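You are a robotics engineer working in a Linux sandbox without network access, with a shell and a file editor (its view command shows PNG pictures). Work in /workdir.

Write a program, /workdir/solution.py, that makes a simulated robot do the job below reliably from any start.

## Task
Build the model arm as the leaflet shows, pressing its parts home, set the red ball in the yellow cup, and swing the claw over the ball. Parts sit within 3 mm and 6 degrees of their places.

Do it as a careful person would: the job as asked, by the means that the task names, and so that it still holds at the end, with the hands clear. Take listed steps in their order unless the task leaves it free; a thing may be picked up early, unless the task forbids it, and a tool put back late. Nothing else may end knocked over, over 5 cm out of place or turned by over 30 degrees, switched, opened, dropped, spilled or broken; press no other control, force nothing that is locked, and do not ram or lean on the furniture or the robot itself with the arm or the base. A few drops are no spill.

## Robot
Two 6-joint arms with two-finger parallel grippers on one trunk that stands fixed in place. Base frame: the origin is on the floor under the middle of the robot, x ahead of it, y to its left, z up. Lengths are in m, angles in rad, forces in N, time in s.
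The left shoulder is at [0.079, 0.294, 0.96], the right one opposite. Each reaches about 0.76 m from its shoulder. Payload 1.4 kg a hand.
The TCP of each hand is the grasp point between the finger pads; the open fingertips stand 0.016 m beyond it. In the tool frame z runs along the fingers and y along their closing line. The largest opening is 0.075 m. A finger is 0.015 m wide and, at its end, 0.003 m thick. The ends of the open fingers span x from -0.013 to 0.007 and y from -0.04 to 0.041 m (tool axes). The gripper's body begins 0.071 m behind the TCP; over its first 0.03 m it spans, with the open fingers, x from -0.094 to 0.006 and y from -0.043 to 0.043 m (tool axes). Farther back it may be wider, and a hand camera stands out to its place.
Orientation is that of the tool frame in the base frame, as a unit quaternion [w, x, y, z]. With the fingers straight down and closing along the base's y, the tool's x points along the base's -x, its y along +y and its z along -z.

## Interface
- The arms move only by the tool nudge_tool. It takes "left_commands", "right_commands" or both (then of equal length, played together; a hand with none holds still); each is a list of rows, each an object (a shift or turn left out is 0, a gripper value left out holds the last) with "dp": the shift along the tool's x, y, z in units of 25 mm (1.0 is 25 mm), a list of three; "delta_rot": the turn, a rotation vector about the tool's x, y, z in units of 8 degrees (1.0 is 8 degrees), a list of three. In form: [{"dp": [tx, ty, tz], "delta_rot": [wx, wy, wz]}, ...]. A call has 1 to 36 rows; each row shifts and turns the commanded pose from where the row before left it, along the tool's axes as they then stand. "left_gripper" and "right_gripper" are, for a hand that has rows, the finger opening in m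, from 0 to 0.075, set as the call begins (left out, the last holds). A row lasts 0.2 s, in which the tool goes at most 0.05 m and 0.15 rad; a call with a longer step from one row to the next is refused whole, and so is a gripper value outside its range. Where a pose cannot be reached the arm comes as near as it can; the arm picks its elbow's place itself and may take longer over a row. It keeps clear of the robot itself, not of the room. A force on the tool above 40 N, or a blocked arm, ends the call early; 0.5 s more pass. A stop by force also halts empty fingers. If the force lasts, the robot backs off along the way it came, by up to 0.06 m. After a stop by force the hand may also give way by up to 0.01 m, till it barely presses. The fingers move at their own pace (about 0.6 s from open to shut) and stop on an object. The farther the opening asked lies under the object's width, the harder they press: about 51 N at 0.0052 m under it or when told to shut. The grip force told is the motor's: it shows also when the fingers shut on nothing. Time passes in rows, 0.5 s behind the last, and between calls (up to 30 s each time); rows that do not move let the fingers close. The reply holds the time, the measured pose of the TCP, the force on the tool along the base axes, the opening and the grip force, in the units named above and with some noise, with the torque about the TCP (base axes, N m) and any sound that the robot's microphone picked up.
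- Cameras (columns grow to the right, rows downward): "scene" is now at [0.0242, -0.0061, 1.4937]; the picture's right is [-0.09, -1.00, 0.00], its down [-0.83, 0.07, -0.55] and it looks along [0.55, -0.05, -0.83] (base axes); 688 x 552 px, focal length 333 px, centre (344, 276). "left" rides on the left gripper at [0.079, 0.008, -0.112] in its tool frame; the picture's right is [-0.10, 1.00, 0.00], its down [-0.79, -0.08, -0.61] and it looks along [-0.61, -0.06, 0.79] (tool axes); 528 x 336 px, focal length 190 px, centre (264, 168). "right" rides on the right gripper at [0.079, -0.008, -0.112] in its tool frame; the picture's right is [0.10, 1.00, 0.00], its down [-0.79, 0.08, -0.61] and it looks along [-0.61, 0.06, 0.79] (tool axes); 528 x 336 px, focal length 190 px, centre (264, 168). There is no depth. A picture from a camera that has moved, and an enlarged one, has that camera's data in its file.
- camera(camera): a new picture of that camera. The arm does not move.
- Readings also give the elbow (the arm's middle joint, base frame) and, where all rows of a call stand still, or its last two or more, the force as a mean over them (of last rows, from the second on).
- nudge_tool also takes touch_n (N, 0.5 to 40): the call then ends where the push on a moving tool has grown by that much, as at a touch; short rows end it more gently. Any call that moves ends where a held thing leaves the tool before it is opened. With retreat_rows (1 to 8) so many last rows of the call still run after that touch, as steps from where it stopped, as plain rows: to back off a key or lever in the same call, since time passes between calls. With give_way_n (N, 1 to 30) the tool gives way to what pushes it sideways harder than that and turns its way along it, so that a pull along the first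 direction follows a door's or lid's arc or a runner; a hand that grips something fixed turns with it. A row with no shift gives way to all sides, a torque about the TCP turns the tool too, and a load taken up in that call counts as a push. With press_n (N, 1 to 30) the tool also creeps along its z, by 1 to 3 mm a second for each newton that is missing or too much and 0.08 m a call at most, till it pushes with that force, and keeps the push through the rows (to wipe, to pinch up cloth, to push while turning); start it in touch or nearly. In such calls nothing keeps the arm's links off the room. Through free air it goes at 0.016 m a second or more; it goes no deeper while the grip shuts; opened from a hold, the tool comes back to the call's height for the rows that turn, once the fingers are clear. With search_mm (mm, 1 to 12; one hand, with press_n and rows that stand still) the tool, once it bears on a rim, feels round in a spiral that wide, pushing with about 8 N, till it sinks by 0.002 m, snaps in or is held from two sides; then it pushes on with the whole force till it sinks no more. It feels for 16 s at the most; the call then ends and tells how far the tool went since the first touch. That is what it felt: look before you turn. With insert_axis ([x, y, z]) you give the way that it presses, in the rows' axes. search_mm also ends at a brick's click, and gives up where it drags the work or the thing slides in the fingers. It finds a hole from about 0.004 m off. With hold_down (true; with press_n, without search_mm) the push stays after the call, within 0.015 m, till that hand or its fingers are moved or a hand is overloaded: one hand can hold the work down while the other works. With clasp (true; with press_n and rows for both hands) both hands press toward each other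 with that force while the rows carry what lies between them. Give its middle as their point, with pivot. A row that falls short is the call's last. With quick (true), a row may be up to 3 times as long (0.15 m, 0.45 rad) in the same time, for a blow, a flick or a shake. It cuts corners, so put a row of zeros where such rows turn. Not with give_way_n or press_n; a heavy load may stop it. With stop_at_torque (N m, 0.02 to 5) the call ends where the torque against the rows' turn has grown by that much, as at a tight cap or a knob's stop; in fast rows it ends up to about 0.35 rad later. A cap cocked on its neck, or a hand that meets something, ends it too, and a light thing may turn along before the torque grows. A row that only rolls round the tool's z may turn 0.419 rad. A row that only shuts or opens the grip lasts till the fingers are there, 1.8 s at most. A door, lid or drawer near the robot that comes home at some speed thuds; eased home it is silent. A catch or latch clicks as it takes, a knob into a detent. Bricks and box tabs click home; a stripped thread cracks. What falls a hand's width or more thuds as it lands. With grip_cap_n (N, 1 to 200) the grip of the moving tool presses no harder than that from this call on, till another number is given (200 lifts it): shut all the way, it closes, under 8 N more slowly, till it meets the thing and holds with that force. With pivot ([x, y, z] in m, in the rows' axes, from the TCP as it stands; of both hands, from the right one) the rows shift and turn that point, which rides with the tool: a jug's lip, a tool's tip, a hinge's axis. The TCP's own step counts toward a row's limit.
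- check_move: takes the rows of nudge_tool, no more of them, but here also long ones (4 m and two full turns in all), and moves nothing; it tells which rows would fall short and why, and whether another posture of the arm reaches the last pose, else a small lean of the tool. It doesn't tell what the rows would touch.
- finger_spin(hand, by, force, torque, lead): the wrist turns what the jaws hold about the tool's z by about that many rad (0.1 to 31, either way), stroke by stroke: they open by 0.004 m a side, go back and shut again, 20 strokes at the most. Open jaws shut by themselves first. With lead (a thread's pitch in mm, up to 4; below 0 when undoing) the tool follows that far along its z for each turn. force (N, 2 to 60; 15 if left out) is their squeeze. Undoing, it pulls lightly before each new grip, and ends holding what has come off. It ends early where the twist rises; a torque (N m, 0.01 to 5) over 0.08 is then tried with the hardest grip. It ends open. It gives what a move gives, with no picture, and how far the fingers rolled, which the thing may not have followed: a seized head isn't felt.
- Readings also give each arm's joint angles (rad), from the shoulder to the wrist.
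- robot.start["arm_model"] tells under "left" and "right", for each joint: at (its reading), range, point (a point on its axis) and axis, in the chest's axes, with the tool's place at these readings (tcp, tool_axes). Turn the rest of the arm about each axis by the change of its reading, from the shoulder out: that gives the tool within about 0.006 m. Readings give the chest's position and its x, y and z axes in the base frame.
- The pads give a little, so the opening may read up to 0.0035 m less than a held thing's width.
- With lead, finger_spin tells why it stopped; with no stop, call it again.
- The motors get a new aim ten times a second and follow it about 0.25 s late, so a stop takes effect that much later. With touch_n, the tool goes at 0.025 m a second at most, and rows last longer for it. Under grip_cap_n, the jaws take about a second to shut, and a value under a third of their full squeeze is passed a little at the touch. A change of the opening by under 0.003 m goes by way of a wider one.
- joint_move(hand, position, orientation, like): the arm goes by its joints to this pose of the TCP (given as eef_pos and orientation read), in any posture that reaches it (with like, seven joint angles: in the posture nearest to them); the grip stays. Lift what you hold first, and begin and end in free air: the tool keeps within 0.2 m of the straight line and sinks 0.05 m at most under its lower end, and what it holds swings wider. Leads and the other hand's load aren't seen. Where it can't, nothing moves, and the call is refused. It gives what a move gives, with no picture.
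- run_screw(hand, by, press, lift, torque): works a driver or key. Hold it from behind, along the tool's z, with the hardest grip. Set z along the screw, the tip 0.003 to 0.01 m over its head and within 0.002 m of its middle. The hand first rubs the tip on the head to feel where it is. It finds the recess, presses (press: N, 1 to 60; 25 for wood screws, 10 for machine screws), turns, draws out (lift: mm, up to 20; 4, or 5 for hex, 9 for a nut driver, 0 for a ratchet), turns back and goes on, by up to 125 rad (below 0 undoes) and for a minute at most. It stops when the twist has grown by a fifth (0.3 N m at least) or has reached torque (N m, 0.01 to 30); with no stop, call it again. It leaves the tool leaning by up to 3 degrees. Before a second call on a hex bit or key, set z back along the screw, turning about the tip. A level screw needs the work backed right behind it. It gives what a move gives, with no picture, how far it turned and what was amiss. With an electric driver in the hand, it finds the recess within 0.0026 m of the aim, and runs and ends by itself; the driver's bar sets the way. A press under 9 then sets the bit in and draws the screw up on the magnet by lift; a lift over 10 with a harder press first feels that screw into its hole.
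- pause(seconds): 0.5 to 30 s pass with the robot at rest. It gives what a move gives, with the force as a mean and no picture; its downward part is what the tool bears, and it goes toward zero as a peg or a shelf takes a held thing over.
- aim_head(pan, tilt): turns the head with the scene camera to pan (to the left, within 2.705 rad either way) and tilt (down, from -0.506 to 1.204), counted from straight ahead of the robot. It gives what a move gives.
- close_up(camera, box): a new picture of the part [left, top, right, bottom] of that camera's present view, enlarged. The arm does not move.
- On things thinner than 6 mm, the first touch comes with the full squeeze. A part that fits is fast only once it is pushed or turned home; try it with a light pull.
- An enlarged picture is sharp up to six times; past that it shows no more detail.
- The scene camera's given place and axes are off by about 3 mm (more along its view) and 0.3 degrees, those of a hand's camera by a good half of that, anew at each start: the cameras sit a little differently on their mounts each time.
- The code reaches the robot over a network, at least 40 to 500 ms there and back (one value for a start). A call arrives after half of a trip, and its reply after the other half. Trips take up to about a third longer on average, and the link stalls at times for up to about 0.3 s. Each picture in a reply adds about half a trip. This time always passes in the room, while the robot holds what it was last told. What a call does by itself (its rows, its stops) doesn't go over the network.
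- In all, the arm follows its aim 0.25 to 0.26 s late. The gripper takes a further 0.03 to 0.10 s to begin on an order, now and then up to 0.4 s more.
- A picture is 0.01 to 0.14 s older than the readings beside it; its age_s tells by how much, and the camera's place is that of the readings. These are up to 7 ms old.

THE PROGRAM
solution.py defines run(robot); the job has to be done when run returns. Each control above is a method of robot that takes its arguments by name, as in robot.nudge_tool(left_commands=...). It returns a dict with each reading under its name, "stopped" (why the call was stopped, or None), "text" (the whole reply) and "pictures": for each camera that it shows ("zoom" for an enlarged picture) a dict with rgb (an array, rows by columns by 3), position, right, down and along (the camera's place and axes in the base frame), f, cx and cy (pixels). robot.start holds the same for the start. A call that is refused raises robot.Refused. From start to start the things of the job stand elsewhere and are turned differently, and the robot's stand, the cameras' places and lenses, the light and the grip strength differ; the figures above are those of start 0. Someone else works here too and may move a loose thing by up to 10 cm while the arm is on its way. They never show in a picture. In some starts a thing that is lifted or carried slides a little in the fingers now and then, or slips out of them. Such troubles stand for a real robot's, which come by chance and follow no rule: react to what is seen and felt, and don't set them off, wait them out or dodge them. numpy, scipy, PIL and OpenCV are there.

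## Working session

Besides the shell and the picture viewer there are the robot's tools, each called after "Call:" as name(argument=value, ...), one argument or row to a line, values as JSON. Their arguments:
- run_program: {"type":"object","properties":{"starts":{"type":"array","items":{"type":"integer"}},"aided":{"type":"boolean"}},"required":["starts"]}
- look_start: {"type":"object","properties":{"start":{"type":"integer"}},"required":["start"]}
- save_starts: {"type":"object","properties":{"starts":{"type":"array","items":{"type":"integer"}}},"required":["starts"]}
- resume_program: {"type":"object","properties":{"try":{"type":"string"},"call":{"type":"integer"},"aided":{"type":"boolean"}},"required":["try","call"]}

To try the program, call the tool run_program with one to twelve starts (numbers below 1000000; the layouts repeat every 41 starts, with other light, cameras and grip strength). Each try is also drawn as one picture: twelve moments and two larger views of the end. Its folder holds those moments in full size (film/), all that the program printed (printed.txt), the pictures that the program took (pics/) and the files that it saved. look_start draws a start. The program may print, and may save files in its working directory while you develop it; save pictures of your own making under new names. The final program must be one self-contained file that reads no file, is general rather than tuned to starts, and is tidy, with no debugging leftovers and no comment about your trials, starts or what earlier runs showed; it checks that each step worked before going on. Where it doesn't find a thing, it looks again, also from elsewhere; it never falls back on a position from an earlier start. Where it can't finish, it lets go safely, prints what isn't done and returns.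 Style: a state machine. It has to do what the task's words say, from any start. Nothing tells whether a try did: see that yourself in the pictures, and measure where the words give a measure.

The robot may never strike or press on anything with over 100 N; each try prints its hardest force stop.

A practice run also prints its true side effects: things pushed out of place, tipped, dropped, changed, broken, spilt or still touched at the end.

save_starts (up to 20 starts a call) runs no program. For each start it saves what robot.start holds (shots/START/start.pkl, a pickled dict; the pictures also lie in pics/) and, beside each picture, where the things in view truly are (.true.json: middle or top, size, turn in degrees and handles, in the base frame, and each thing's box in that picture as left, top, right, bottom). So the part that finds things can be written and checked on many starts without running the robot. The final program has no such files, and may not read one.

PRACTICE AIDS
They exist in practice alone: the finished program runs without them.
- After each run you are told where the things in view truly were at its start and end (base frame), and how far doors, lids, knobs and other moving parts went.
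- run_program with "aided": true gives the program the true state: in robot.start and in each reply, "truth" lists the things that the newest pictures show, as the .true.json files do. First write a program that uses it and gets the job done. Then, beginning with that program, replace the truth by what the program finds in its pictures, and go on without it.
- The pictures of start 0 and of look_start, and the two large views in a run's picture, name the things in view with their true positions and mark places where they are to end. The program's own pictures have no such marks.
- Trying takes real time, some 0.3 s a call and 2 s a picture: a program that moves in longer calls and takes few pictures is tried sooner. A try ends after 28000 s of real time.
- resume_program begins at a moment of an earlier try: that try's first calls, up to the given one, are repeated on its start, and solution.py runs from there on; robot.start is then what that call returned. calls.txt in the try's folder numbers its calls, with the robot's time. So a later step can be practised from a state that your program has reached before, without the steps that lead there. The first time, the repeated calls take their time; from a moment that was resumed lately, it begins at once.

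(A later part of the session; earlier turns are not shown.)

```bash
cd /workdir; cat src/j_skills.py src/l_job.py
```

```text
# ---------------------------------------------------------------------------------------------
# What a hand can do
# ---------------------------------------------------------------------------------------------

PARKED = np.array([-1.02, 0.31, 1.51, 1.33, 1.57, -1.02])
ROUGH = np.r_[1.3 * MM, 1.3 * MM, 1.3 * MM, 2.5 * DEG, 2.5 * DEG, 2.5 * DEG]
FINE = np.r_[0.55 * MM, 0.55 * MM, 0.1 * MM, 1.8 * DEG, 1.8 * DEG, 1.0 * DEG]
SLIDES = list(itertools.product(np.array([0, -6, 6, -13, 13, -21, 21, -30, 30]) * DEG, (0, -5 * MM, 5 * MM),
                                (0, 5 * MM, 10 * MM)))
SWING_SLACK = 0.5 * DEG
FEELERS = np.array([(0, 0, 0), (0, 0, 0), (1, 0, 0), (-1, 0, 0), (0, 1, 0), (0, -1, 0)]) * 1.5 * MM


def locate(view, bodies, others, centre, scatter):
    """The fit of bodies whose place in a picture is uncertain by scatter."""
    lever, prior = centre - view.eye, np.linalg.inv(scatter)
    fit = Fit([view], bodies, others, centre, prior, (12, 7, 4, 3))
    if fit.match < 0.7:
        blur = 3.5 * np.sqrt(np.linalg.eigvalsh(scatter[:3, :3])[-1]) / norm(lever)
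        turn = search_turn(view, bodies, others, np.clip(blur, 2.5 * DEG, 9 * DEG))
        second = Fit([view], bodies, others, centre, prior, (20, 12, 7, 4, 3), np.r_[np.cross(turn, lever), turn])
        fit = second if second.match > fit.match + 0.02 else fit
    return fit


def around(point, radius):
    return point + radius * np.array([EX, -EX, EY, -EY])


class Hand(Arm):
    """An arm that sees and handles the things of a world."""

    def __init__(self, robot, hand, world):
        super().__init__(robot, hand)
        self.world, self.partner = world, None
        self.parked, self.gape = False, 0.075
        self.grasp, self.first_grip, self.load_match, self.seat_error = None, None, 1.0, np.eye(4)

    def other_arm(self):
        other = self.partner
        return [] if other.parked else other.bodies(other.q, other.opening) + ([other.held] if other.load else [])

    def blinds(self):
        """What of the robot can hide things from this hand's camera."""
        return gripper(self.T, self.opening, FINGER)[:3] + [body for body in self.other_arm() if body.name not in KINDS]

    def travel(self, goal, opening=None):
        self.parked = False
        q = self.attainable(self.chain.solve(goal)[0]) if goal.ndim == 2 else goal
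        self.follow(way(self, q, self.world.scene(extra=self.other_arm())), opening)

    def park(self):
        if not self.parked:
            self.travel(PARKED)
            self.jump(PARKED)
            self.parked = True

    def first_free(self, poses, opening):
        """The first of some poses that is within reach and clear of things, or else the last."""
        scene = self.world.scene()
        return next((T for T in poses if self.chain.solve(T)[1] > 0.04 and scene.hand_clearance(T, opening) > 8 * MM),
                    poses[-1])

    def look(self, points, margin):
        """A picture from the hand, enlarged to show the points."""
        camera, middle = self.camera, points.mean(0)
        camera.T = self.T @ self.mount
        pixels = np.clip(camera.project(points), 0, camera.size)
        margin += 2 * np.sqrt(np.trace(self.scatter(middle)[:3, :3]))
        margin *= camera.f / norm(middle - camera.eye)
        size = np.clip(((np.ptp(pixels, axis=0) + 2 * margin) / camera.size).max(), 1 / 3, 0.85) * camera.size
        corner = np.clip((pixels.min(0) + pixels.max(0) - size) / 2, 0, camera.size - size)
        return self.picture(np.r_[corner, corner + size])

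    def find_self(self, view, bodies, centre):
        """Correct where the hand is taken to be, by known bodies in its picture."""
        bodies = [body for body in bodies if body.name != "leaflet"]
        others = [body for body in self.world.bodies() if body not in bodies] + ([self.held] if self.load else [])
        scatter = self.scatter(centre)
        fit = locate(view, bodies, others + self.blinds(), centre, scatter)
        surprise = fit.step @ np.linalg.solve(scatter + np.linalg.inv(spread(2, 1)), fit.step)
        if fit.match < 0.3 or surprise > 30:
            self.forget()
            raise Trouble(f"the {self.hand} camera does not show things where they were seen")
        self.correct(inverse(fit.motion) @ self.T, centre, np.linalg.inv(fit.information))
        view.T = self.T @ self.mount

    def find_part(self, part, known=False):
        """Look at a loose part and its surroundings, and correct its pose: little, if it is known from close by."""
        view = self.look(skin(part), 30 * MM)
        self.find_self(view, self.world.bodies(), part.middle)
        others = self.blinds() + self.world.bodies(part)
        fit = Fit([view], [part], others, part.middle, spread((1.2, 1.2, 0.7), (0.7, 0.7, 1.2)), (12, 7, 4, 3))
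        if not known or fit.match < 0.42:
            free = locate(view, [part], others, part.middle, np.linalg.inv(spread((3, 3, 1), (1.5, 1.5, 4))))
            fit = free if free.match > fit.match + 0.03 or (free.count > 100 and free.match > 0.7) else fit
        if fit.match < 0.42 or norm(fit.step[:3]) > 10 * MM:
            self.world.loose.remove(part)
            self.world.refuted.append(part.middle)
            raise Trouble(f"the {part.name} is not where it was seen")
        part.T = fit.motion @ part.T

    def find_load(self, view):
        """Correct how the load lies in the fingers. That it has slid, and more so turned, needs good evidence."""
        T, others = self.T, self.blinds() + self.world.bodies()

        def fitted(grip, shift, turn, start=np.zeros(6)):
            held = self.load.at(T @ grip)
            fit = Fit([view], [held], others, T[:3, 3], spread((shift, 2, shift), (1, turn, 1), T[:3, :3]),
                      (12, 7, 4, 3), np.r_[T[:3, :3] @ start[:3], T[:3, :3] @ start[3:]])
            return fit.match, inverse(T) @ fit.motion @ held.T

        match, self.grip = fitted(self.first_grip, 1.3, 1.5, gap(np.eye(4), self.grip @ inverse(self.first_grip)))
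        needed, before = match + 0.14, self.grip
        for turn, x, z in SLIDES if match < min(0.6, self.load_match - 0.1) else ():
            if needed + abs(turn) < 0.95:
                slid, grip = fitted(pose((x, 0, z), rot(EY * turn)) @ before, 4, 3)
                if slid > max(needed + abs(turn), 0.45):
                    match, needed, self.grip, self.first_grip = slid, slid - abs(turn) + 0.03, grip, grip
        self.load_match = match
        if match < 0.25:
            raise Trouble(f"the {self.load.name} does not show in the {self.hand} hand")

    def look_at_load(self, place=None):
        """A picture of the load near the fingers, and of a place; the grip is corrected by it."""
        if self.has_lost_load():
            raise Trouble(f"the {self.load.name} has left the {self.hand} hand")
        points = skin(self.held)
        points = np.r_[points[np.linalg.norm(points - self.T[:3, 3], axis=1) < 0.075], around(self.T[:3, 3], 0.02)]
        view = self.look(points if place is None else np.r_[points, around(place, 0.035)], 15 * MM)
        self.find_load(view)
        return view

    def find_model(self, view, centre):
        """Correct the hand's pose and the turntable's angle by a picture of the model."""
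        world = self.world
        tower, axis = world.tower(), world.model["turntable"].T[:3, 3]
        self.find_self(view, [body for body in world.model.values() if body not in tower[1:]], centre)
        others = [body for body in world.bodies() if body not in tower] + ([self.held] if self.load else [])
        fit = Fit([view], tower, others + self.blinds(), axis, spread(0.01, (0.01, 0.01, 3)), (24, 12, 7, 4, 3))
        if fit.match > 0.3:
            world.turn_tower(fit.motion)

    def find_seat(self, step):
        """Look at the load over its seat, and give the pose of that seat."""
        world = self.world
        seat, parent = world.seat(step), world.model[step.parent]
        view = self.look_at_load(seat[:3, 3])
        self.find_model(view, seat[:3, 3])
        if parent in world.tower():
            fit = Fit([view], [parent], self.blinds() + [self.held] + world.bodies(parent), seat[:3, 3],
                      spread(1.5, (0.5, 0.5, 0.7)), (12, 7, 4, 3))
            if fit.count > 40 and fit.match < 0.3:
                raise Trouble(f"the {step.parent} does not show where it was")
            self.seat_error = fit.motion if fit.count > 40 else self.seat_error
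        seat = self.seat_error @ world.seat(step)
        if len(KINDS[step.kind].turns) > 1:
            seat = seat @ flat_pose(0, 0, 0, yaw_of(inverse(seat) @ self.held.T))
        return seat

    def shut_on(self, part, grasp):
        """The fingers centre and square the part; along the pads it stays as they found it."""
        off = gap(np.eye(4), inverse(part.T @ grasp.T) @ self.T) * (1, 0, 1, 0, 1, 0)
        if norm(off[:3]) > 8 * MM:
            raise Trouble(f"the {self.hand} hand stays {norm(off[:3]) / MM:.0f} mm short of the {part.name}")
        self.play([self.aim], 0.0)
        if not -6 * MM < self.opening - grasp.width < 4 * MM:
            raise Trouble(f"the {self.hand} fingers shut to {self.opening / MM:.0f} mm on the {part.name}")
        self.load, self.grasp, self.load_match = part, grasp, 1.0
        self.grip = self.first_grip = inverse(grasp.T @ pose(off[:3], rot(off[3:])))

    def has_lost_load(self):
        return self.load is not None and self.opening < self.grasp.width - 7 * MM

    def let_go(self, gape):
        self.relax(rows=2)
        self.play([self.aim], gape)
        self.load, self.gape = None, gape

    def pick(self, part, hold):
        tool = inverse(part.T) @ hold.T
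        self.gape = hold.gape
        self.travel(self.first_free([outer(hold.T, share) for share in (2.2, 1.6, 1.0)], hold.gape), hold.gape)
        self.find_part(part)
        for share, within in ((0.6, ROUGH * (1.3, 1.3, 3, 1, 1, 1)), (0.0, ROUGH)):
            self.go(outer(part.T @ tool, share), 0.008 + 0.012 * share)
            self.find_part(part, known=True)
            self.trim(outer(part.T @ tool, share), within)
        self.shut_on(part, hold.grasp)
        self.world.loose.remove(part)
        self.world.carried.append(part)
        up = raised(self.T, 12 * MM)
        above = self.first_free([raised(up, 0.03), raised(up, 0.015), outer(up, 0.6)], self.opening)
        self.follow(np.r_[self.line(up, 0.004), self.line(above, 0.012, up)])
        self.look_at_load()

    def hover(self, T, least, target=None):
        """Carry the load to above a pose of the tool, and a little aside if it would hide a target from there."""
        def shows(tool):
            self.camera.T = tool @ self.mount
            blinds = gripper(tool, self.opening, FINGER)[:3] + [self.load.at(tool @ self.grip)]
            return len(Outline(self.camera, [target], blinds)) > 90

        poses = [raised(T, least + more) for more in (0.03, 0.018, 0.008, 0)]
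        if target and not shows(poses[0]):
            aside = [tool @ pose(EY * side) for tool in poses[:2] for side in (0.03, -0.03, 0.045, -0.045)]
            poses = list(filter(shows, aside)) + poses
        self.travel(self.first_free(poses, self.opening))

    def lay_down(self, hold):
        part, place = self.load, hold.part[:3, 3]
        self.hover(hold.T, 12 * MM)
        for height in (7 * MM, 0.0):
            self.find_self(self.look_at_load(place), self.world.bodies(), place)
            goal = raised(hold.T @ inverse(self.grip @ hold.grasp.T), height)
            self.go(goal, 0.006)
            self.trim(goal, ROUGH * (2, 2, 1, 1, 1, 2), 2)
        self.press(raised(self.T, -1.5 * MM), place, 1.0)
        part.T = shifted(hold.part, (self.T[:3, 3] - goal[:3, 3]) * (1, 1, 0))
        self.let_go(hold.gape)
        self.world.carried.remove(part)
        self.world.loose.append(part)
        self.go(outer(self.T))
        self.find_part(part)

    def take_over(self, give, take):
        """Take the load out of the other hand."""
        giver = self.partner
        giver.travel(give.T)
        giver.look_at_load()
        part, self.gape = giver.load, take.gape
        part.T = giver.held.T
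        self.travel(backed(part.T @ take.grasp.T, 0.06), take.gape)
        scatter = self.scatter(part.middle) + giver.scatter(part.middle) + np.linalg.inv(spread(2, 1))
        for back in (0.04, 0.018, 0.0, 0.0):
            view = self.look(skin(part), 20 * MM + 2 * np.sqrt(scatter[0, 0]))
            fit = locate(view, [part], self.blinds(), part.middle, scatter)
            if fit.match < 0.35:
                raise Trouble(f"the {part.name} does not show in the other hand")
            part.T = fit.motion @ part.T
            scatter = np.linalg.inv(spread(2, 1.2)) + (scatter if fit.match < 0.6 else np.linalg.inv(fit.information))
            goal = backed(part.T @ take.grasp.T, back)
            if norm(gap(self.T, goal)[:3]) > 6 * MM:
                self.go(goal, 0.008)
            if back < 0.03:
                self.trim(goal, ROUGH, 2)
            if norm(gap(self.T, goal)[:3]) > 12 * MM:
                raise Trouble(f"the {self.hand} hand is held up on its way to the {part.name}")
        self.shut_on(part, take.grasp)
        giver.let_go(give.gape)
        giver.go(backed(giver.T, 0.05), 0.008)
        giver.park()
        self.look_at_load()

    def align(self, step, feeler):
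        """Hover with the holes of the load over their pegs; gives the pose of the seat."""
        within = FINE * (1, 1, 1, 1, 1, 8 if len(KINDS[step.kind].turns) > 1 else 1)
        for _ in range(5):
            seat = shifted(self.find_seat(step), feeler)
            goal, local = raised(seat, step.travel) @ inverse(self.grip), self.grip[:3, 3]
            far = self.held.T[2, 3] > seat[2, 3] + step.travel + 10 * MM or norm(gap(self.T, goal)[3:]) > 6 * DEG
            if far:
                self.go(self.chain.forward(self.dropped(self.chain.solve(goal)[0], local,
                                                        seat[2, 3] + step.travel + 6 * MM)), 0.008)
            elif self.line_up(goal, local, within) < 1.5 * MM:
                break
        return seat

    def height_over(self, seat):
        return self.held.T[2, 3] - seat[2, 3]

    def has_snapped(self):
        return "snap" in self.reply["text"]

    def find_pegs(self, step, seat):
        """Let the load down, and wiggle it if it stands on its pegs. Tells if they have gone into its holes."""
        landing = self.dropped(self.q, self.grip[:3, 3], seat[2, 3] + step.travel - 2 * MM)
        entry = raised(seat, step.travel - 4 * MM) @ inverse(self.grip)
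        for force, radius in ((1.0, 0), (3.0, 0), (3.0, 1.2 * MM), (3.0, 2.4 * MM)):
            if radius:
                self.wiggle(entry, seat[:3, 3], min(force, step.force), radius)
            else:
                self.lean(landing, seat[:3, 3], min(force, step.force))
            if self.has_snapped() or self.height_over(seat) < max(step.travel - 4.5 * MM, 3 * MM):
                return True
        return False

    def press_home(self, step, seat):
        """Press the load down its pegs, ever harder. Tells if it snapped in, or came down all the way."""
        force = 2.0
        while force <= step.force and not self.has_snapped():
            before = self.height_over(seat)
            self.press(raised(seat, max(before - 5 * MM, 0)) @ inverse(self.grip), seat[:3, 3], force)
            force += 2.0 * (before - self.height_over(seat) < 1.5 * MM)
        return self.has_snapped() or (not step.snaps and self.height_over(seat) < 1.5 * MM)

    def grip_higher(self, gape):
        """Take a load that is on its pegs anew, if the fingertips may be what keeps it from going down."""
        held = self.held
        if lowest(FINGER, self.T) < held.T[2, 3] + 5 * MM:
            self.play([self.aim], gape)
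            self.go(raised(self.T, 3 * MM), 0.004)
            self.play([self.aim], 0.0)
            self.grip = self.first_grip = inverse(self.T) @ held.T

    def is_fast(self):
        """Try the load with a light pull."""
        self.relax()
        before = self.T[2, 3]
        self.go(raised(self.T, 7 * MM), 0.004)
        return self.T[2, 3] - before < 2.5 * MM

    def fit_part(self, step, hold):
        """Press the load home on its seat, feeling round it if it stands on its pegs."""
        self.seat_error = np.eye(4)
        self.hover(hold.T, step.travel + 12 * MM, self.world.model[step.parent])
        for feeler in FEELERS:
            seat = self.align(step, feeler)
            if self.find_pegs(step, seat) and self.press_home(step, seat):
                break
            self.relax()
            seat = self.find_seat(step)
            off = norm(gap(seat, self.held.T)[:3])
            if off < 2.2 * MM and not step.snaps:
                break
            if off < 4.5 * MM:
                self.grip_higher(hold.gape)
                if self.press_home(step, seat) or (step.snaps and self.is_fast()):
                    break
            self.go(raised(self.T, step.travel + 6 * MM - self.height_over(seat)), 0.005)
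        else:
            raise Trouble(f"the {step.name} does not go home")
        part = self.load
        self.let_go(hold.gape)
        self.world.carried.remove(part)
        part.T = self.world.seat(step)
        self.world.model[step.name] = part
        self.go(outer(self.T), 0.008)

    def inspect(self, step):
        """Look at a part that has been let go. One that stands proud of its seat counts as loose again."""
        world, part = self.world, self.world.model[step.name]
        view = self.look(skin(part)[np.linalg.norm(skin(part) - self.T[:3, 3], axis=1) < 0.15], 25 * MM)
        self.find_model(view, part.middle)
        fits = [Fit([view], [part], self.blinds() + world.bodies(part), part.T[:3, 3], spread((2, 2, 4), 2),
                    (12, 7, 4, 3), np.r_[EZ * lift * MM, 0, 0, 0]) for lift in (0, 5, 10)]
        fit = max(fits, key=lambda fit: fit.match + 0.12 * (fit is fits[0]))
        if fit.match < 0.25:
            raise Trouble(f"the {step.name} does not show on its seat")
        if fit.step[2] > 3.5 * MM and not step.snaps:
            part.T = fit.motion @ part.T
            world.loose.append(world.model.pop(step.name))
            raise Trouble(f"the {step.name} stands {fit.step[2] / MM:.0f} mm above its seat")

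    def push_boom(self, hold, end):
        """Straddle the boom with open fingers and push it round to an angle."""
        world, boom = self.world, self.world.model["boom"]

        def straddling(angle, aside=0.0):
            return world.imagined(swing=angle).model["boom"].T @ pose(EY * aside) @ hold.grasp.T

        def check():
            view = self.look(around(apply(boom.T, (0.1, 0, 0)), 0.07), 20 * MM)
            self.find_model(view, self.T[:3, 3])
            self.find_self(view, list(world.model.values()), self.T[:3, 3])

        self.gape, play = hold.gape, (hold.gape - hold.grasp.width) / 2
        self.travel(self.first_free([outer(hold.T, share) for share in (1.6, 1.0)], hold.gape), hold.gape)
        for share in (0.5, 0.0):
            check()
            self.go(outer(straddling(world.swing()), share), 0.008)
        lead, side = -2 * MM, 0
        for _ in range(16):
            check()
            now = world.swing()
            if abs(end - now) < SWING_SLACK:
                break
            lead = lead + 0.1 * abs(end - now) if side == np.sign(end - now) and abs(end - now) < 3 * DEG else -2 * MM
            side = np.sign(end - now)
            goal = now + np.clip(end - now, -14 * DEG, 14 * DEG)
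            poses = [straddling(angle, side * (play + min(lead, 6 * MM)))
                     for angle in np.linspace(now, goal, int(abs(goal - now) / (2 * DEG)) + 2)]
            self.follow(self.chain.solve(np.array(poses))[0])
            world.turn_tower(world.imagined(swing=goal).model["boom"].T @ inverse(boom.T))
        self.go(straddling(world.swing()), 0.004)
        self.go(outer(straddling(world.swing())), 0.008)

    def look_over(self, spot, roll):
        """Search the desk round a spot for what is missing, from close by and with the hand rolled by an angle."""
        heading = rot(EZ * np.arctan2(*(spot - self.chain.points[0])[1::-1]))
        poses = [pose(spot + heading @ (-back, 0, 0.21), heading @ rot(EY * (np.pi - tilt * DEG)) @ rot(EZ * roll))
                 for back, tilt in ((0.0, 0), (0.03, 5), (0.06, 15), (0.1, 25))]
        scene = self.world.scene()
        poses = [T for T in poses if self.chain.solve(T)[1] > 0.06 and scene.hand_clearance(T, 0.075) > 0.025]
        if poses:
            self.partner.park()
            self.travel(poses[0], 0.075)
            self.find_self(self.look(around(spot, 0.15), 0.0), self.world.bodies(), spot)
            region = spot[[0, 0, 1, 1]] + (-0.17, 0.17, -0.17, 0.17)
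            views = [self.picture(box) for box in tiles(self.camera, region, self.world.floor)]
            Finder(views, self.world, region, self.blinds()).find_missing()

    def withdraw(self):
        """Get clear of whatever the hand was at."""
        if self.has_lost_load():
            self.world.carried.remove(self.load)
            self.load = None
        if self.parked:
            return
        if not self.load:
            self.relax(max(self.gape, self.opening), 4)
        ways = [raised(self.T, 0.035), raised(self.T, 0.015)] if self.load else [outer(self.T), backed(self.T, 0.03)]
        for T in ways:
            if self.chain.solve(T)[1] > -0.05:
                return self.go(T, 0.008)
# ---------------------------------------------------------------------------------------------
# The job, as a state machine
# ---------------------------------------------------------------------------------------------

DESK = (0.24, 0.76, -0.66, 0.44)


class Job:
    """Each state is a method that does its work and gives the next state."""

    MOST_TROUBLES, MOST_MOVES = 8, 24

    def __init__(self, robot):
        self.robot, self.world = robot, World()
        self.hands = [Hand(robot, side, self.world) for side in ("left", "right")]
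        for hand, partner in zip(self.hands, self.hands[::-1]):
            hand.partner = partner
        self.part, self.route, self.step = None, None, None
        self.misgivings, self.troubles, self.moves, self.searches, self.sought = {}, 0, 0, 0, []

    def run(self):
        state = State.BEGIN
        while state is not State.DONE:
            try:
                state = getattr(self, state.name.lower())()
            except (Trouble, self.robot.Refused) as trouble:
                print(f"Trouble: {trouble}.")
                self.troubles += 1
                state = State.RECOVER if self.troubles <= self.MOST_TROUBLES else State.GIVE_UP

    def hand_for(self, hold):
        hold.arm.partner.park()
        return hold.arm

    def look_at_desk(self):
        for hand in self.hands:
            hand.park()
        view = View(self.robot.camera(camera="scene")["pictures"]["scene"])
        views = [View(self.robot.close_up(camera="scene", box=box.tolist())["pictures"]["zoom"])
                 for box in tiles(view, DESK, self.world.floor)]
        Finder(views, self.world, DESK).survey()

    def missing_parts(self):
        return [name for name in self.world.missing() if KINDS[name].holds]

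    def begin(self):
        for hand in self.hands:
            hand.jump(PARKED)
            hand.parked = True
        self.robot.aim_head(pan=-0.04, tilt=0.98)
        return State.SURVEY

    def survey(self):
        self.look_at_desk()
        return State.SEARCH if set(self.missing_parts()) - set(self.sought) else State.CHOOSE

    def search(self):
        """Look for missing parts with the hands: over the board, over the base and beyond their ends."""
        world, self.sought = self.world, self.missing_parts()
        plates = [body.middle for body in world.bodies() if body.name in PLATES]
        middle, along = np.mean(plates, axis=0), unit(plates[0] - plates[-1] + 1e-6 * EY)
        roll = (0.0, 1.2, -1.2)[self.searches % 3]
        self.searches += 1
        for way_along in (0.06, 0.28, -0.16, -0.38, 0.5):
            spot = np.r_[(middle + way_along * along)[:2], world.floor]
            free = [hand for hand in self.hands if not hand.load]
            if self.missing_parts():
                min(free, key=lambda hand: norm(hand.chain.points[0] - spot)).look_over(spot, roll)
        return State.CHOOSE

    def choose(self):
        world, self.moves = self.world, self.moves + 1
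        if self.moves > self.MOST_MOVES:
            return State.GIVE_UP
        if not world.to_do():
            self.route = swing_route(world, self.hands, 0.0)
            return State.SWING if abs(world.swing()) > SWING_SLACK else State.VERIFY
        self.step = world.to_do()[0]
        if not any(body.name == self.step.kind for body in world.loose + world.carried):
            self.sought, world.refuted, world.least_score = [], [], 0.4
            raise Trouble(f"the {self.step.name} is not to be found")
        self.part, self.route = next_route(world, self.hands, self.misgivings)
        if not self.route.state:
            raise Trouble(f"there is no way to bring the {self.step.name} to its place")
        return self.route.state

    def pick(self):
        self.hand_for(*self.route.holds).pick(self.part, *self.route.holds)
        return State.CHOOSE

    def stage(self):
        self.hand_for(*self.route.holds).lay_down(*self.route.holds)
        return State.CHOOSE

    def hand_over(self):
        give, take = self.route.holds
        self.hand_for(give).partner.take_over(give, take)
        return State.CHOOSE

    def mount(self):
        self.hand_for(*self.route.holds).fit_part(self.step, *self.route.holds)
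        return State.INSPECT

    def inspect(self):
        self.route.holds[0].arm.inspect(self.step)
        print(f"The {self.step.name} is in place.")
        self.misgivings, self.troubles, self.moves, self.world.least_score = {}, 0, 0, 0.5
        return State.CHOOSE

    def swing(self):
        if not self.route.state:
            raise Trouble("there is no way to swing the claw")
        self.hand_for(self.route.holds[0]).push_boom(self.route.holds[0], self.route.angle)
        return State.CHOOSE

    def verify(self):
        """With the hands clear, see from the head that all is in place and that the claw is over the ball."""
        self.look_at_desk()
        if self.world.to_do() or abs(self.world.swing()) > 2 * SWING_SLACK:
            return State.CHOOSE
        print(f"The model is built, and the claw stands {abs(self.world.swing()) / DEG:.1f} degrees off the cup.")
        for name in self.world.unseen:
            print(f"Not confirmed: the {name} does not show on its seat.")
        return State.DONE

    def recover(self):
        for hold in self.route.holds if self.route else ():
            grasp = hold.arm.grasp if hold.grasp.taken else hold.grasp
            for key in ((hold.arm, grasp), (hold.arm, grasp.width)):
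                self.misgivings[key] = self.misgivings.get(key, 0) + 1.0
        self.route = None
        for hand in self.hands:
            hand.withdraw()
        return State.SURVEY

    def give_up(self):
        """Put down what is held, draw the hands back and tell what is left."""
        for hand in self.hands:
            with contextlib.suppress(Trouble, self.robot.Refused):
                hand.withdraw()
            with contextlib.suppress(Trouble, self.robot.Refused):
                if hand.load:
                    router = Router(self.world, self.hands, hand.load, self.step, {})
                    for hold in router.from_hand(hand, router.anywhere).holds:
                        hand.lay_down(hold)
            with contextlib.suppress(Trouble, self.robot.Refused):
                hand.park()
        print("Not done: " + ", ".join([step.name for step in self.world.to_do()] + ["swinging the claw"]) + ".")
        return State.DONE


def run(robot):
    Job(robot).run()
```

```bash
cd /workdir; cat src/h_survey.py dev/trace.py dev/resume.py dev/brief.sh dev/t_plan.py dev/t_why.py
```

```text
# ---------------------------------------------------------------------------------------------
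# Finding things on the desk
# ---------------------------------------------------------------------------------------------

PLAINER = {"ball": 0.2, "cup": 0.12, "board": 0.15, "leaflet": 0.12}
PLATES = {"board": (np.array([0.195, 0.1]), 0.0), "base": (np.array([0.15, 0.08]), 16 * MM)}


def tiles(view, region, floor):
    """Boxes of a view whose enlargements together show a region (x0, x1, y0, y1) of the desk."""
    corners = np.array(list(itertools.product(region[:2], region[2:], (floor, floor + 0.06))))
    low, high = np.clip([view.project(corners).min(0) - 8, view.project(corners).max(0) + 8], 0, view.size)
    size = view.size / np.clip(norm(corners.mean(0) - view.eye) / view.f / (0.55 * MM), 1, 6)
    counts = np.maximum(np.ceil((high - low - 8) / (size - 2)).astype(int), 1)
    low = np.minimum(low, view.size - size)
    return [np.r_[corner, corner + size] for corner in itertools.product(*map(np.linspace, low, high - size, counts))]


def level_view(views, floor, region, pixel=0.5 * MM):
    """Pictures from one eye, redrawn as one that looks straight down on a region."""
    eye = views[0].eye
    size = (int((region[3] - region[2]) / pixel), int((region[1] - region[0]) / pixel))
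    level = View({"rgb": np.zeros((*size[::-1], 3)), "position": eye, "right": -EY, "down": -EX, "along": -EZ,
                  "f": (eye[2] - floor) / pixel,
                  "cx": (region[3] - eye[1]) / pixel, "cy": (region[1] - eye[0]) / pixel})
    for view in views:
        lenses = [np.array([[v.f, 0, v.centre[0]], [0, v.f, v.centre[1]], [0, 0, 1]]) for v in (level, view)]
        warp = lenses[0] @ level.T[:3, :3].T @ view.T[:3, :3] @ np.linalg.inv(lenses[1])
        covered = cv2.warpPerspective(np.ones(view.rgb.shape[:2], np.uint8), warp, size, flags=cv2.INTER_NEAREST) > 0
        level.rgb[covered] = cv2.warpPerspective(view.rgb, warp, size, flags=cv2.INTER_CUBIC,
                                                 borderMode=cv2.BORDER_REPLICATE)[covered]
    return level


def template(kind, rest, eye):
    """Edge samples of a resting shape that show from about the direction of eye."""
    bearing = int(np.rint(np.arctan2(eye[1], eye[0]) / (20 * DEG))) % 18
    slope = int(np.rint(np.arctan2(norm(eye[:2]), eye[2]) / (20 * DEG)))
    key = (rest.tobytes(), bearing, slope)
    if key not in kind.outlines:
        turn = rot(EZ * bearing * 20 * DEG) @ rot(EY * slope * 20 * DEG)
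        view = View({"rgb": np.zeros((1, 1, 3)), "position": 0.9 * turn[:, 2], "right": turn[:, 1],
                     "down": turn[:, 0], "along": -turn[:, 2], "f": 1500, "cx": 0, "cy": 0})
        outline = Outline(view, [Body("", kind.shape, rest)], most=300, clip=False)
        total = np.cumsum(np.minimum(outline.weight, 0.5) - 0.22)
        some = np.searchsorted(total, (np.arange(90) + 0.5) / 90 * total[-1])
        kind.outlines[key] = (outline.points[some], outline.out[some], polarity_of(outline)[some])
    return kind.outlines[key]


def mirrored(body):
    """The body turned by half a turn where it lies."""
    return body.at(twist(np.r_[0, 0, 0, np.pi * EZ], body.middle) @ body.T)


def hanging_jaws(board):
    return [Body("jaw", KINDS["jaw"].shape, board.T @ seat) for seat in STAND_SEATS]


class Finder:
    """Looks for things of the kit in a level view of a region."""

    SHRINK = 3

    def __init__(self, views, world, region, blinds=()):
        self.world, self.region, self.blinds, self.tried = world, np.array(region), list(blinds), {}
        self.view = level_view(views, world.floor, self.region + (-0.05, 0.1, -0.08, 0.06))
        self.maps = EdgeMaps(self.view, self.SHRINK)
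        some = np.mgrid[:self.view.size[0]:9, :self.view.size[1]:9].reshape(2, -1).T
        seen = self.view.rgb[some[:, 1], some[:, 0]]
        bare = seen.any(1) & (self.view.cast(world.bodies() + self.blinds, some)[1] == DESK_COLOUR).all(1)
        self.gain = log_colour(np.median(seen[bare], axis=0)) - log_colour(DESK_COLOUR)

    def places(self, kind, rest):
        """Likely poses of a shape that rests in one way on the desk, with their scores."""
        view, shape, floor = self.view, kind.shape, self.world.floor
        pool = int(shape.radius / 0.06) + 1
        cell = pool * self.SHRINK * (view.eye[2] - floor) / view.f
        yaws = 1 if len(kind.turns) > 1 and rest[2, 2] ** 2 > 0.9 else int(2.2 * shape.radius / cell)
        turns = [rot(EZ * 2 * np.pi * i / yaws) for i in range(yaws)]
        if kind is KINDS["leaflet"]:
            turns = [turn for turn in turns if turn[0, 1] > 0.75]
        heights = apply(rest, shape.edges[:, :3])[:, 2] if len(shape.edges) else np.array([0.9, 1.1]) * shape.ball
        level = heights.mean()
        radius = int(np.clip(0.7 * (view.eye[2] - floor) / heights.std(), 10, 60))
        windows, stride, found = self.maps.windows(pool, radius), 2 * radius * cell, []
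        for x, y in itertools.product(*(np.linspace(low, high, 2 * int((high - low) / stride) + 3)[1::2]
                                        for low, high in self.region.reshape(2, 2))):
            foot, scores = np.array([x, y, floor]), []
            for turn in turns:
                points, out, polarity = template(kind, rest, (view.eye - foot) @ turn)
                points = points @ turn.T + foot
                pixels = view.project(points)
                normals = view.project(points + 1e-4 * out @ turn.T) - pixels
                scores.append(self.maps.scores(windows, pool, pixels, normals, polarity))
            best = np.max(scores, axis=0)
            for row, column in zip(*np.nonzero((best == cv2.dilate(best, np.ones((7, 7)))) & (best > 0.15))):
                pixel = view.project(foot + level * EZ) + (np.array([column, row]) - radius) * self.SHRINK * pool
                turn = turns[np.argmax([score[row, column] for score in scores])]
                found.append((best[row, column], pose(view.on_plane(pixel, floor + level) - level * EZ, turn) @ rest))
        return found

    def raised(self, body):
        """The body moved along the line of sight onto the board or the base, if it is seen on one."""
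        sight = self.view.eye - body.middle
        for other, (half, top) in ((other, PLATES[other.name]) for other in self.world.bodies()
                                   if other.name in PLATES and body.name not in PLATES):
            lift = sight * (other.T[2, 3] + top - self.world.floor) / sight[2]
            if (np.abs(apply(inverse(other.T), body.middle + lift)[:2]) < half).all():
                return body.at(shifted(body.T, lift))
        return body

    def settle(self, body, others, rise=0.3):
        """Fit a body to the picture, letting it lean if that matches clearly better. Gives its score too."""
        big = body.shape.radius > 0.15
        reaches = (24, 16, 12, 9, 6, 4, 3) if body.shape.radius > 0.1 else (14, 9, 6, 4, 3)
        fit = Fit([self.view], [body], others, body.middle, spread((6, 6, rise), (0.1, 0.1, 6)), reaches)
        if 0.15 < fit.match < 0.8 and not big and len(KINDS[body.name].turns) == 1:
            leaning = Fit([self.view], [body], others, body.middle, spread((6, 6, 3), (8, 8, 8)),
                          (14, 12, 9, 6, 4, 3), fit.step)
            fit = leaning if leaning.match > fit.match + 0.1 else fit
        body = body.at(fit.motion @ body.T)
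        return fit.match * likeness(self.view, body, others, self.gain) ** 0.5 + PLAINER.get(body.name, 0), body

    def credit(self, body):
        """Less is believed of a find in front of the leaflet's drawings, or where a closer look showed none."""
        leaflets = [other for other in self.world.loose if other.name == "leaflet"]
        drawn = (self.view.cast(leaflets, self.view.project(skin(body)))[2] >= 0).mean()
        refuted = any(norm(body.middle - place) < 15 * MM for place in self.world.refuted)
        return (1 - 0.25 * drawn ** 2) * (0.72 if refuted else 1)

    def stand_evidence(self, board, known):
        """How well the stand of a board shows, or a jaw that hangs on it."""
        fit = Fit([self.view], [Body("stand", STAND, board.T)], known, board.middle,
                  spread((2, 2, 0.3), (0.1, 0.1, 0.5)), (6, 4, 3))
        return max(fit.match, *(self.settle(jaw, known + [board])[0] for jaw in hanging_jaws(board)))

    def search(self, name, rests, wanted=6, rise=0.3):
        """The body of a kind that matches best among those not yet known, with its score."""
        kind, known = KINDS[name], self.world.bodies() + self.blinds
        blocks = [other for other in known if other.name not in PLATES]
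        scene = Scene(blocks)
        for rest in rests:
            if (name, rest.tobytes()) not in self.tried:
                self.tried[name, rest.tobytes()] = self.places(kind, rest)
        places = sorted(itertools.chain(*(self.tried[name, rest.tobytes()] for rest in rests)), key=lambda p: -p[0])
        middles = np.array([apply(T, kind.shape.middle) for _, T in places]).reshape(-1, 3)
        hiding = self.view.cast(blocks + self.world.clutter, self.view.project(middles))[0]
        shows = hiding > np.linalg.norm(middles - self.view.eye, axis=1) - 0.02
        rough = []
        for score, T in itertools.islice(itertools.compress(places, shows), 60 * wanted):
            body = self.raised(Body(name, kind.shape, T))
            near = [other for _, other, there in rough if norm(there.middle - body.middle) < 25 * MM]
            if len(near) < 10 and all(np.abs((T - other) * (0.03, 0.03, 0.03, 1)).max() > 7 * MM for other in near):
                free = name in PLATES or scene.leaves_room(body, 5 * MM)
                score *= (likeness(self.view, body, known, self.gain) ** 0.5 * self.credit(body)) if free else 0
                rough.append((score, T, body))
                if sum(entry[0] > 0.08 for entry in rough) > 4 * wanted:
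                    break
        starts = [body for score, _, body in sorted(rough, key=lambda entry: -entry[0])[:wanted] if score > 0]
        if name == "jaw":
            starts = [jaw for other in known if other.name == "board" for jaw in hanging_jaws(other)] + starts
        best = (0.0, None)
        for body in starts:
            ways = [body, mirrored(body)] if name in ("base", "board", "controller") else [body]
            for score, found in (self.settle(way, known, rise) for way in ways):
                score *= self.credit(found)
                score += 0.5 * (self.stand_evidence(found, known) - 0.55) if name == "board" else 0
                if score > best[0] and (name in PLATES or scene.leaves_room(found, 3 * MM)):
                    best = (score, found)
            if best[0] > 0.66:
                break
        return best

    def find(self, name, usual):
        """A body of a kind: clearly in its usual way of resting, or else in any, with growing effort."""
        rests = KINDS[name].rests
        least = self.world.least_score
        for wanted, enough in ((6, 0.55),) if usual else ((14, 0.56), (70, least), (70, least)):
            score, body = self.search(name, rests[:1] if usual else rests, wanted)
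            if score >= enough and name not in ("orange", "blue", "green"):
                return body
            if score >= enough:
                evidence, body = self.named(body)
                if evidence > 0.4 or score > 0.58:
                    return body
                self.world.refuted.append(body.middle)
            elif enough == least:
                break
        return None

    def named(self, body):
        """A motor is told from the others, and its ends apart, by the colour of its hub."""
        known = self.world.bodies() + self.blinds
        taken = [other.name for other in known] + [load.name for load in self.world.carried]
        names = [name for name in (("orange",) if body.name == "orange" else ("blue", "green")) if name not in taken]
        ways = [self.settle(Body(name, KINDS[name].shape, T), known)[1]
                for name in names for T in (body.T, mirrored(body).T)]
        return max(((hub_evidence(self.view, way, known), way) for way in ways), key=lambda pair: pair[0])

    def find_model(self):
        """Place the base with all that is on it, and read how the turntable stands."""
        world = self.world
        fixed = [body for body in world.model.values() if body not in world.tower()] if world.model else []
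        fit = fixed and Fit([self.view], fixed, world.loose + world.tower(), fixed[0].middle,
                            spread((5, 5, 0.1), (0.05, 0.05, 3)), (14, 9, 6, 4, 3))
        if fit and fit.matches[0] > 0.55:
            world.move_model(fit.motion)
        else:
            model, world.model = world.model, {}
            score, base = self.search("base", KINDS["base"].rests, rise=0.3 if model else 10)
            world.model = model
            if score < 0.35:
                raise Trouble("the base is not to be seen")
            if model:
                world.move_model(base.T @ inverse(model["base"].T))
            else:
                world.floor = base.T[2, 3]
                world.model = {"base": base,
                               "turntable": Body("turntable", KINDS["turntable"].shape, base.T @ TURNTABLE_AXIS)}
        tower, axis = world.tower(), world.model["turntable"].T[:3, 3]
        others = [body for body in world.bodies() if body not in tower]
        best, now = None, world.swing()
        for angle in [0] + sorted(np.arange(-45, 56, 10) - now / DEG, key=abs):
            fit = Fit([self.view], tower, others, axis, spread(0.05, (0.02, 0.02, 20)), (14, 9, 6, 4, 3, 3),
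                      np.r_[0, 0, 0, EZ * angle * DEG])
            best = fit if best is None or fit.match > best.match else best
            if best.match > 0.8:
                break
        world.turn_tower(best.motion)

    def find_clutter(self):
        """Large dark things that are not of the kit, as blocks to keep clear of."""
        view, world, step = self.view, self.world, 6
        small = cv2.blur(view.rgb, (step, step))[::step, ::step]
        light = (log_colour(small) - log_colour(DESK_COLOUR) - self.gain).max(2)
        dark = cv2.morphologyEx(((light < -0.6) & small.any(2)).astype(np.uint8), cv2.MORPH_OPEN, np.ones((4, 4)))
        rows, columns = np.nonzero(dark)
        known = view.cast(world.bodies(), np.c_[columns, rows] * float(step))[2] >= 0
        dark[rows[known], columns[known]] = 0
        dark = cv2.morphologyEx(cv2.morphologyEx(dark, cv2.MORPH_OPEN, np.ones((4, 4))), cv2.MORPH_CLOSE, np.ones((5, 5)))
        parts = Scene([body for body in world.loose if KINDS[body.name].holds])
        world.clutter = []
        for contour in cv2.findContours(dark, cv2.RETR_EXTERNAL, cv2.CHAIN_APPROX_SIMPLE)[0]:
            if cv2.contourArea(contour) > 200:
                outline = cv2.approxPolyDP(cv2.convexHull(contour), 1, True)[:, 0] * step
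                foot, shape = view.on_plane(outline, world.floor), Shape()
                shape.hull(np.r_[foot, foot + 0.035 * EZ] / MM, "black")
                block = Body("clutter", shape.done(), np.eye(4))
                if parts.clearance(block) > -5 * MM:
                    world.clutter.append(block)

    def sighting(self, body):
        """A known body as it shows now: as it was if it is hidden, and None if it is gone."""
        others = self.world.bodies(body)
        if colours(self.view, body, others)[2] < 0.6 or not self.view.inside(self.view.project(body.middle), 40):
            return body
        score, found = self.settle(body, others)
        return found if score > 0.38 else None

    def find_missing(self, ways=(True, False)):
        for usual in ways:
            for name in self.world.missing():
                found = self.find(name if name in self.world.missing() else "blue", usual)
                self.world.loose += [found] if found else []

    def find_strays(self):
        """The parts that only sit on the model and do not show there. Those found elsewhere are loose again."""
        world, unseen = self.world, []
        for step in reversed(STEPS):
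            if step.name in world.model and not step.snaps and not self.sighting(world.model[step.name]):
                found = self.find(step.kind, False)
                if found:
                    del world.model[step.name]
                    world.loose.append(found)
                else:
                    unseen.append(step.name)
        return unseen

    def survey(self):
        """Check all that is known against the picture, and search for what is missing."""
        world = self.world
        world.clutter = []
        self.find_model()
        for body in list(world.loose):
            found = self.sighting(body)
            if found:
                body.T = found.T
            elif body.name != "leaflet":
                world.loose.remove(body)
        for usual in (True, False):
            self.find_missing([usual])
            self.find_clutter()
        world.unseen = self.find_strays()
import pickle,time as _t,sys,traceback
np.set_printoptions(precision=1,suppress=True,linewidth=220)
REC=[]; PICS=[]; NO=[0]; LOGF=open('log.txt','w'); JOB=[None]; NOW=[0.]
def log(*a): print(*a,file=LOGF,flush=True)
def g6(s): return '[%s | %s]'%(' '.join('%.1f'%x for x in s[:3]/MM),' '.join('%.1f'%x for x in s[3:]/DEG))
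def heard(r): return [l for l in r['text'].split('\n') if not l.startswith(('left','right','time','chest','head'))and l.strip()]
_fit=Fit.__init__
def _f(self,views,bodies,others,centre,prior,*a,**k):
    _fit(self,views,bodies,others,centre,prior,*a,**k)
    if hasattr(views[0],'no'):
        who=sys._getframe(1); who=who.f_back if who.f_code.co_name in('locate','fitted','<genexpr>') else who
        log('     fit#%d/%d'%(views[0].no,len(REC)),who.f_code.co_name,bodies[0].name if len(bodies)==1 else len(bodies),g6(self.step),'m%.2f n%d'%(self.match,self.count))
        REC.append((views[0].no,views[0].T.copy(),[(b.name,self.motion@b.T) for b in bodies],[(b.name,b.T.copy()) for b in others],self.step))
Fit.__init__=_f
_pic=Arm.picture
def _p(self,box):
    v=_pic(self,box); v.no=NO[0]; NO[0]+=1; PICS.append((v.no,self.hand,self.read.copy(),self.aim.copy(),self.mount,v.f,v.centre,self.opening,self.reply['time'])); cv2.imwrite('v%03d.jpg'%v.no,v.rgb[:,:,::-1],[1,95]); return v
Arm.picture=_p
_send=Arm.send; CALLS=[0]
def _s(self,aims,opening=None,**o):
    want=getattr(self,'want',None); self.want=None
    r=_send(self,aims,opening,**o); NOW[0]=self.reply['time']; f=sys._getframe(1); names=[]
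    while f and len(names)<3 and f.f_code.co_name not in('_w','run'):
        if f.f_code.co_name not in('follow','_fo','play','_pr','_le','_wi'): names.append(f.f_code.co_name)
        f=f.f_back
    log('   %.0f %s %s n%d'%(NOW[0],self.hand[0],'<'.join(names),len(aims)),'at',(self.T[:3,3]*1000).round(1),'miss '+g6(gap(self.T,self.chain.forward(want))) if want is not None else '','w%.1f'%(self.opening*1000),'F',self.reply[self.hand+'_force'],heard(self.reply) or '')
    return r
Arm.send=_s
_follow=Arm.follow
def _fo(self,path,*a,**k):
    self.want=np.array(path[-1]); return _follow(self,path,*a,**k)
Arm.follow=_fo
_press=Arm.press
def _pr(self,goal,point,force):
    _press(self,goal,point,force)
    if self.load: log('      press %.0f N'%force,'part-point',((self.held.T[:3,3]-point)*1000).round(1))
Arm.press=_pr
_lean=Arm.lean
def _le(self,q,point,force):
    _lean(self,q,point,force)
    if self.load: log('      lean %.1f N'%force,'part-point',((self.held.T[:3,3]-point)*1000).round(1))
Arm.lean=_le
_wig=Arm.wiggle
def _wi(self,goal,point,force,radius):
    _wig(self,goal,point,force,radius); log('      wiggle %.1f N'%(radius/MM),'part-point',((self.held.T[:3,3]-point)*1000).round(1))
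Arm.wiggle=_wi
_seat=Hand.find_seat
def _se(self,step):
    s=_seat(self,step); log('    seat: part is off',g6(gap(s,self.held.T)),'swing %.1f'%(self.world.swing()/DEG),'grip',g6(gap(self.grasp.T,inverse(self.grip)))); return s
Hand.find_seat=_se
def desc(h):
    T=h.T; return '%s(%.0f,%.0f,%.0f)t%.0f/g%.0f%s c%.1f'%(h.arm.hand[0].upper(),*(h.part[:2,3]*1000),(h.part[2,3]-h.arm.world.floor)*1000,np.degrees(np.arccos(-T[2,2])),h.gape*1000,'L' if norm(gap(h.T,h.part@h.grasp.T)[3:])>.02 else '',h.cost)
def snapshot(j):
    w=j.world; return dict(floor=w.floor,loose=[(b.name,b.T) for b in w.loose],model={n:(b.name,b.T) for n,b in w.model.items()},clutter=[b.shape.solids[0]['corners'] for b in w.clutter],
      hands=[dict(load=h.load and h.load.name,grasp=h.grasp and (h.grasp.T,h.grasp.width,h.grasp.fits),**{k:getattr(h,k) for k in('error','doubt','sag','band','aim','read','mount','grip','first_grip','parked','gape','load_match')}) for h in j.hands])
SNAPS=[]
def wrap(name):
    f=getattr(Job,name)
    def _w(self):
        JOB[0]=self; t0=_t.process_time(); r=self.route
        if name=='choose': SNAPS.append((CALLS[0],pickle.dumps(snapshot(self)))); dump()
        else: log('== %.0f call %d'%(NOW[0],CALLS[0]),name.upper(),self.part.name if self.part and name in('pick','stage','hand_over','mount') else '',' '.join(map(desc,r.holds))+' route %.1f'%r.cost if r and name in('pick','stage','hand_over','mount','swing') else '')
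        try: return f(self)
        except Exception as e: log('!! %s: %s'%(type(e).__name__,e)); raise
        finally:
            if _t.process_time()-t0>8: log('  (%s cpu %.0fs)'%(name,_t.process_time()-t0))
            if name in('survey','search','verify'): log('  world',' '.join('%s(%.0f,%.0f,%.0f)'%(b.name[:4],*(b.middle-self.world.floor*EZ)*1000) for b in self.world.loose),'missing',self.world.missing(),'swing %.1f'%(self.world.swing()/DEG) if self.world.model else '')
    setattr(Job,name,_w)
for _n in State:
    if _n is not State.DONE: wrap(_n.name.lower())
def dump(): pickle.dump((REC,PICS,SNAPS),open('rec.pkl','wb'))
_print=print
def print(*a,**k):
    _print(*a,**k)
    if 'file' not in k: _print('>>',*a,file=LOGF,flush=True)
CAP=1000
class Capped(BaseException): pass
class Counting:
    def __init__(s,r): s.r=r; s.start=r.start; s.Refused=r.Refused
    def __getattr__(s,n):
        def call(**k):
            CALLS[0]+=1
            if CALLS[0]>CAP: raise Capped()
            return getattr(s.r,n)(**k)
        return call
def run(robot):
    try: Job(Counting(robot)).run()
    except Capped: print('capped at',CAP)
    except Exception: log(traceback.format_exc()); raise
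    finally: dump(); print('calls %d, time %.0f, cpu %.0f'%(CALLS[0],NOW[0],_t.process_time()))
import os,re
def restore(robot,run,call):
    n=int(run.split('start')[1]); st=pickle.load(open('/workdir/shots/%d/start.pkl'%n,'rb')); now=robot.start
    r=Counting(robot); r.start=st; j=Job(r)
    sn=pickle.loads([s for c,s in pickle.load(open('/workdir/runs/%s/rec.pkl'%run,'rb'))[2] if c==call][-1]); w=j.world
    w.floor=sn['floor']; w.loose=[Body(n,KINDS[n].shape,T) for n,T in sn['loose']]; w.model={k:Body(n,KINDS[n].shape,T) for k,(n,T) in sn['model'].items()}
    for k in sn['clutter']: sh=Shape(); sh.hull(k/MM,'black'); w.clutter.append(Body('clutter',sh.done(),np.eye(4)))
    now=robot.pause(seconds=0.5)
    for h,d in zip(j.hands,sn['hands']):
        for k,v in d.items():
            if k not in('load','grasp'): setattr(h,k,v)
        h.chain.shift,h.chain.bias=h.error[12:],h.error[:6]; h.take(now)
        if d['load']:
            h.load=Body(d['load'],KINDS[d['load']].shape,np.eye(4)); w.carried.append(h.load); T,wd,f=d['grasp']; h.grasp=Grasp(T,wd,0,f)
    return j
def carry_on(j,state=State.CHOOSE):
    j.begin=lambda: state
    j.run()
#!/bin/sh
# brief.sh run from-pattern to-pattern
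sed -n "/${2:-==}/,/${3:-zzz}/p" runs/$1/log.txt | awk '/fit#/{split($1,a,"[#/]"); no=a[2]; next} /seat: /{if(p)print p; p=""; s="#" no " " $0; sub(/ +seat: part is off/," off",s); next} /<line_up| line_up</{lu++; next} / (lean|press|wiggle)</{if(s){print s, "lu" lu; lu=0; s=""}; h=($0~/snap/)?"SNAP":""; next} /(press|lean|wiggle) [0-9.]+ N/{x=$0; sub(/.*part-point/,"",x); gsub(/ +/," ",x); p=p " " substr($1,1,1) $2 x h; next} /go<fit_part|let_go<fit/{if(p)print p; p=""; if(s)print "    after" s; s=""; next} /^(==|!!|>>|  world|  \()/{if(p)print p; p=""; print}' | cut -c1-${W:-260}
exec(open('dev/vis.py').read())
class R: pass
def desc(h):
    T=h.T; return '%s(%.0f,%.0f,%.0f)t%.0f/g%.0f%s c%.1f'%(h.arm.hand[0].upper(),*(h.part[:2,3]*1000),(h.part[2,3]-w.floor)*1000,np.degrees(np.arccos(-T[2,2])),h.gape*1000,'L' if norm(gap(h.T,h.part@h.grasp.T)[3:])>.02 else '',h.cost)
LIM=float(os.environ.get('LIM',7))
for s in map(int,sys.argv[1:]):
    r=R(); r.start=pickle.load(open('shots/%d/start.pkl'%s,'rb')); w=world(s); arms=[Arm(r,h) for h in('left','right')]
    print('== start',s); T0=time.time()
    while w.to_do():
        st=w.to_do()[0]; t0=time.time(); out=st.name[:8]; c=0; part=None
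        for it in range(10):
            if not [b for b in w.loose+w.carried if b.name==st.kind]: out+=' missing'; c=99; break
            part,route=next_route(w,arms,{}); c=max(c,route.cost)
            if route.state is None: out+=' NONE'; break
            h=route.holds[-1]; out+=' %s%s %s'%(route.state.name[:4],'' if not part or part.name==st.kind else ':'+part.name,' '.join(map(desc,route.holds)))
            if route.state==State.SWING: w.model=w.imagined(swing=route.angle).model; out+=' to %.0f'%(route.angle/DEG); continue
            for a in arms: a.load=None
            if route.state==State.MOUNT: break
            if route.state==State.STAGE: part.T=h.part; w.loose.append(part); w.carried=[]
            else: h.arm.grip=inverse(h.grasp.T); h.arm.grasp=h.grasp; h.arm.load=part; w.carried=[part]; w.loose=[b for b in w.loose if b is not part]
        if c>LIM: print('%.1f'%c,out,'%.0fs'%(time.time()-t0),flush=True)
        for a in arms: a.load=None
        w.carried=[]; w.loose=[b for b in w.loose if b is not part]; w.model[st.name]=Body(st.kind,KINDS[st.kind].shape,w.seat(st))
    import resource; print("total %.0fs"%(time.time()-T0),resource.getrusage(0).ru_maxrss//1024,"MB")
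exec(open('dev/vis.py').read())
class R: pass
def setup(s,upto):
    r=R(); r.start=pickle.load(open('shots/%d/start.pkl'%s,'rb')); w=world(s); arms=[Arm(r,h) for h in('left','right')]
    for st in STEPS[:upto]:
        parts=sorted([b for b in w.loose if b.name==st.kind],key=lambda b:b.T[0,3])
        if parts: part=parts[0]; w.loose.remove(part); part.T=w.seat(st); w.model[st.name]=part
    return w,arms
def why(w,arms,part,st,T,picking,fits=False):
    ro=Router(w,arms,part,st,{}); cl=[c for c in ro.clasps if c[1].fits or not fits]; out=''
    H=ro.holds(cl,T,picking)
    for a in arms:
        n=sum(any(reach_cost(a.chain,Hold.tool(T@t,g.T,l))<np.inf and Hold.tool(T@t,g.T,l)[2,2]<-.4 for t in ro.kind.turns for l in ((0,-12,12) if picking else (0,))) for b,g in cl if b is a)
        c=[h.cost for (b,g),h in H.items() if b is a]; out+=' %s reach %d ok %d best %.1f'%(a.hand[0],n,len(c),min(c+[99]))
    return out
if __name__=='__main__':
  for a in sys.argv[1:]:
    s,k=map(int,a.split(':')); st=STEPS[k]; w,arms=setup(s,k); part=sorted([b for b in w.loose if b.name==st.kind],key=lambda b:b.T[0,3])[0]
    print(a,st.name,(part.middle*1000).round(),'pick',why(w,arms,part,st,part.T,True),'| seat',(w.seat(st)[:2,3]*1000).round(),why(w,arms,part,st,w.seat(st),False,True),end=' ')
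    w,arms=setup(s,0); part=min([b for b in w.loose if b.name==st.kind],key=lambda b:norm(b.middle-part.middle)); print('| early',why(w,arms,part,st,part.T,True),flush=True)
```

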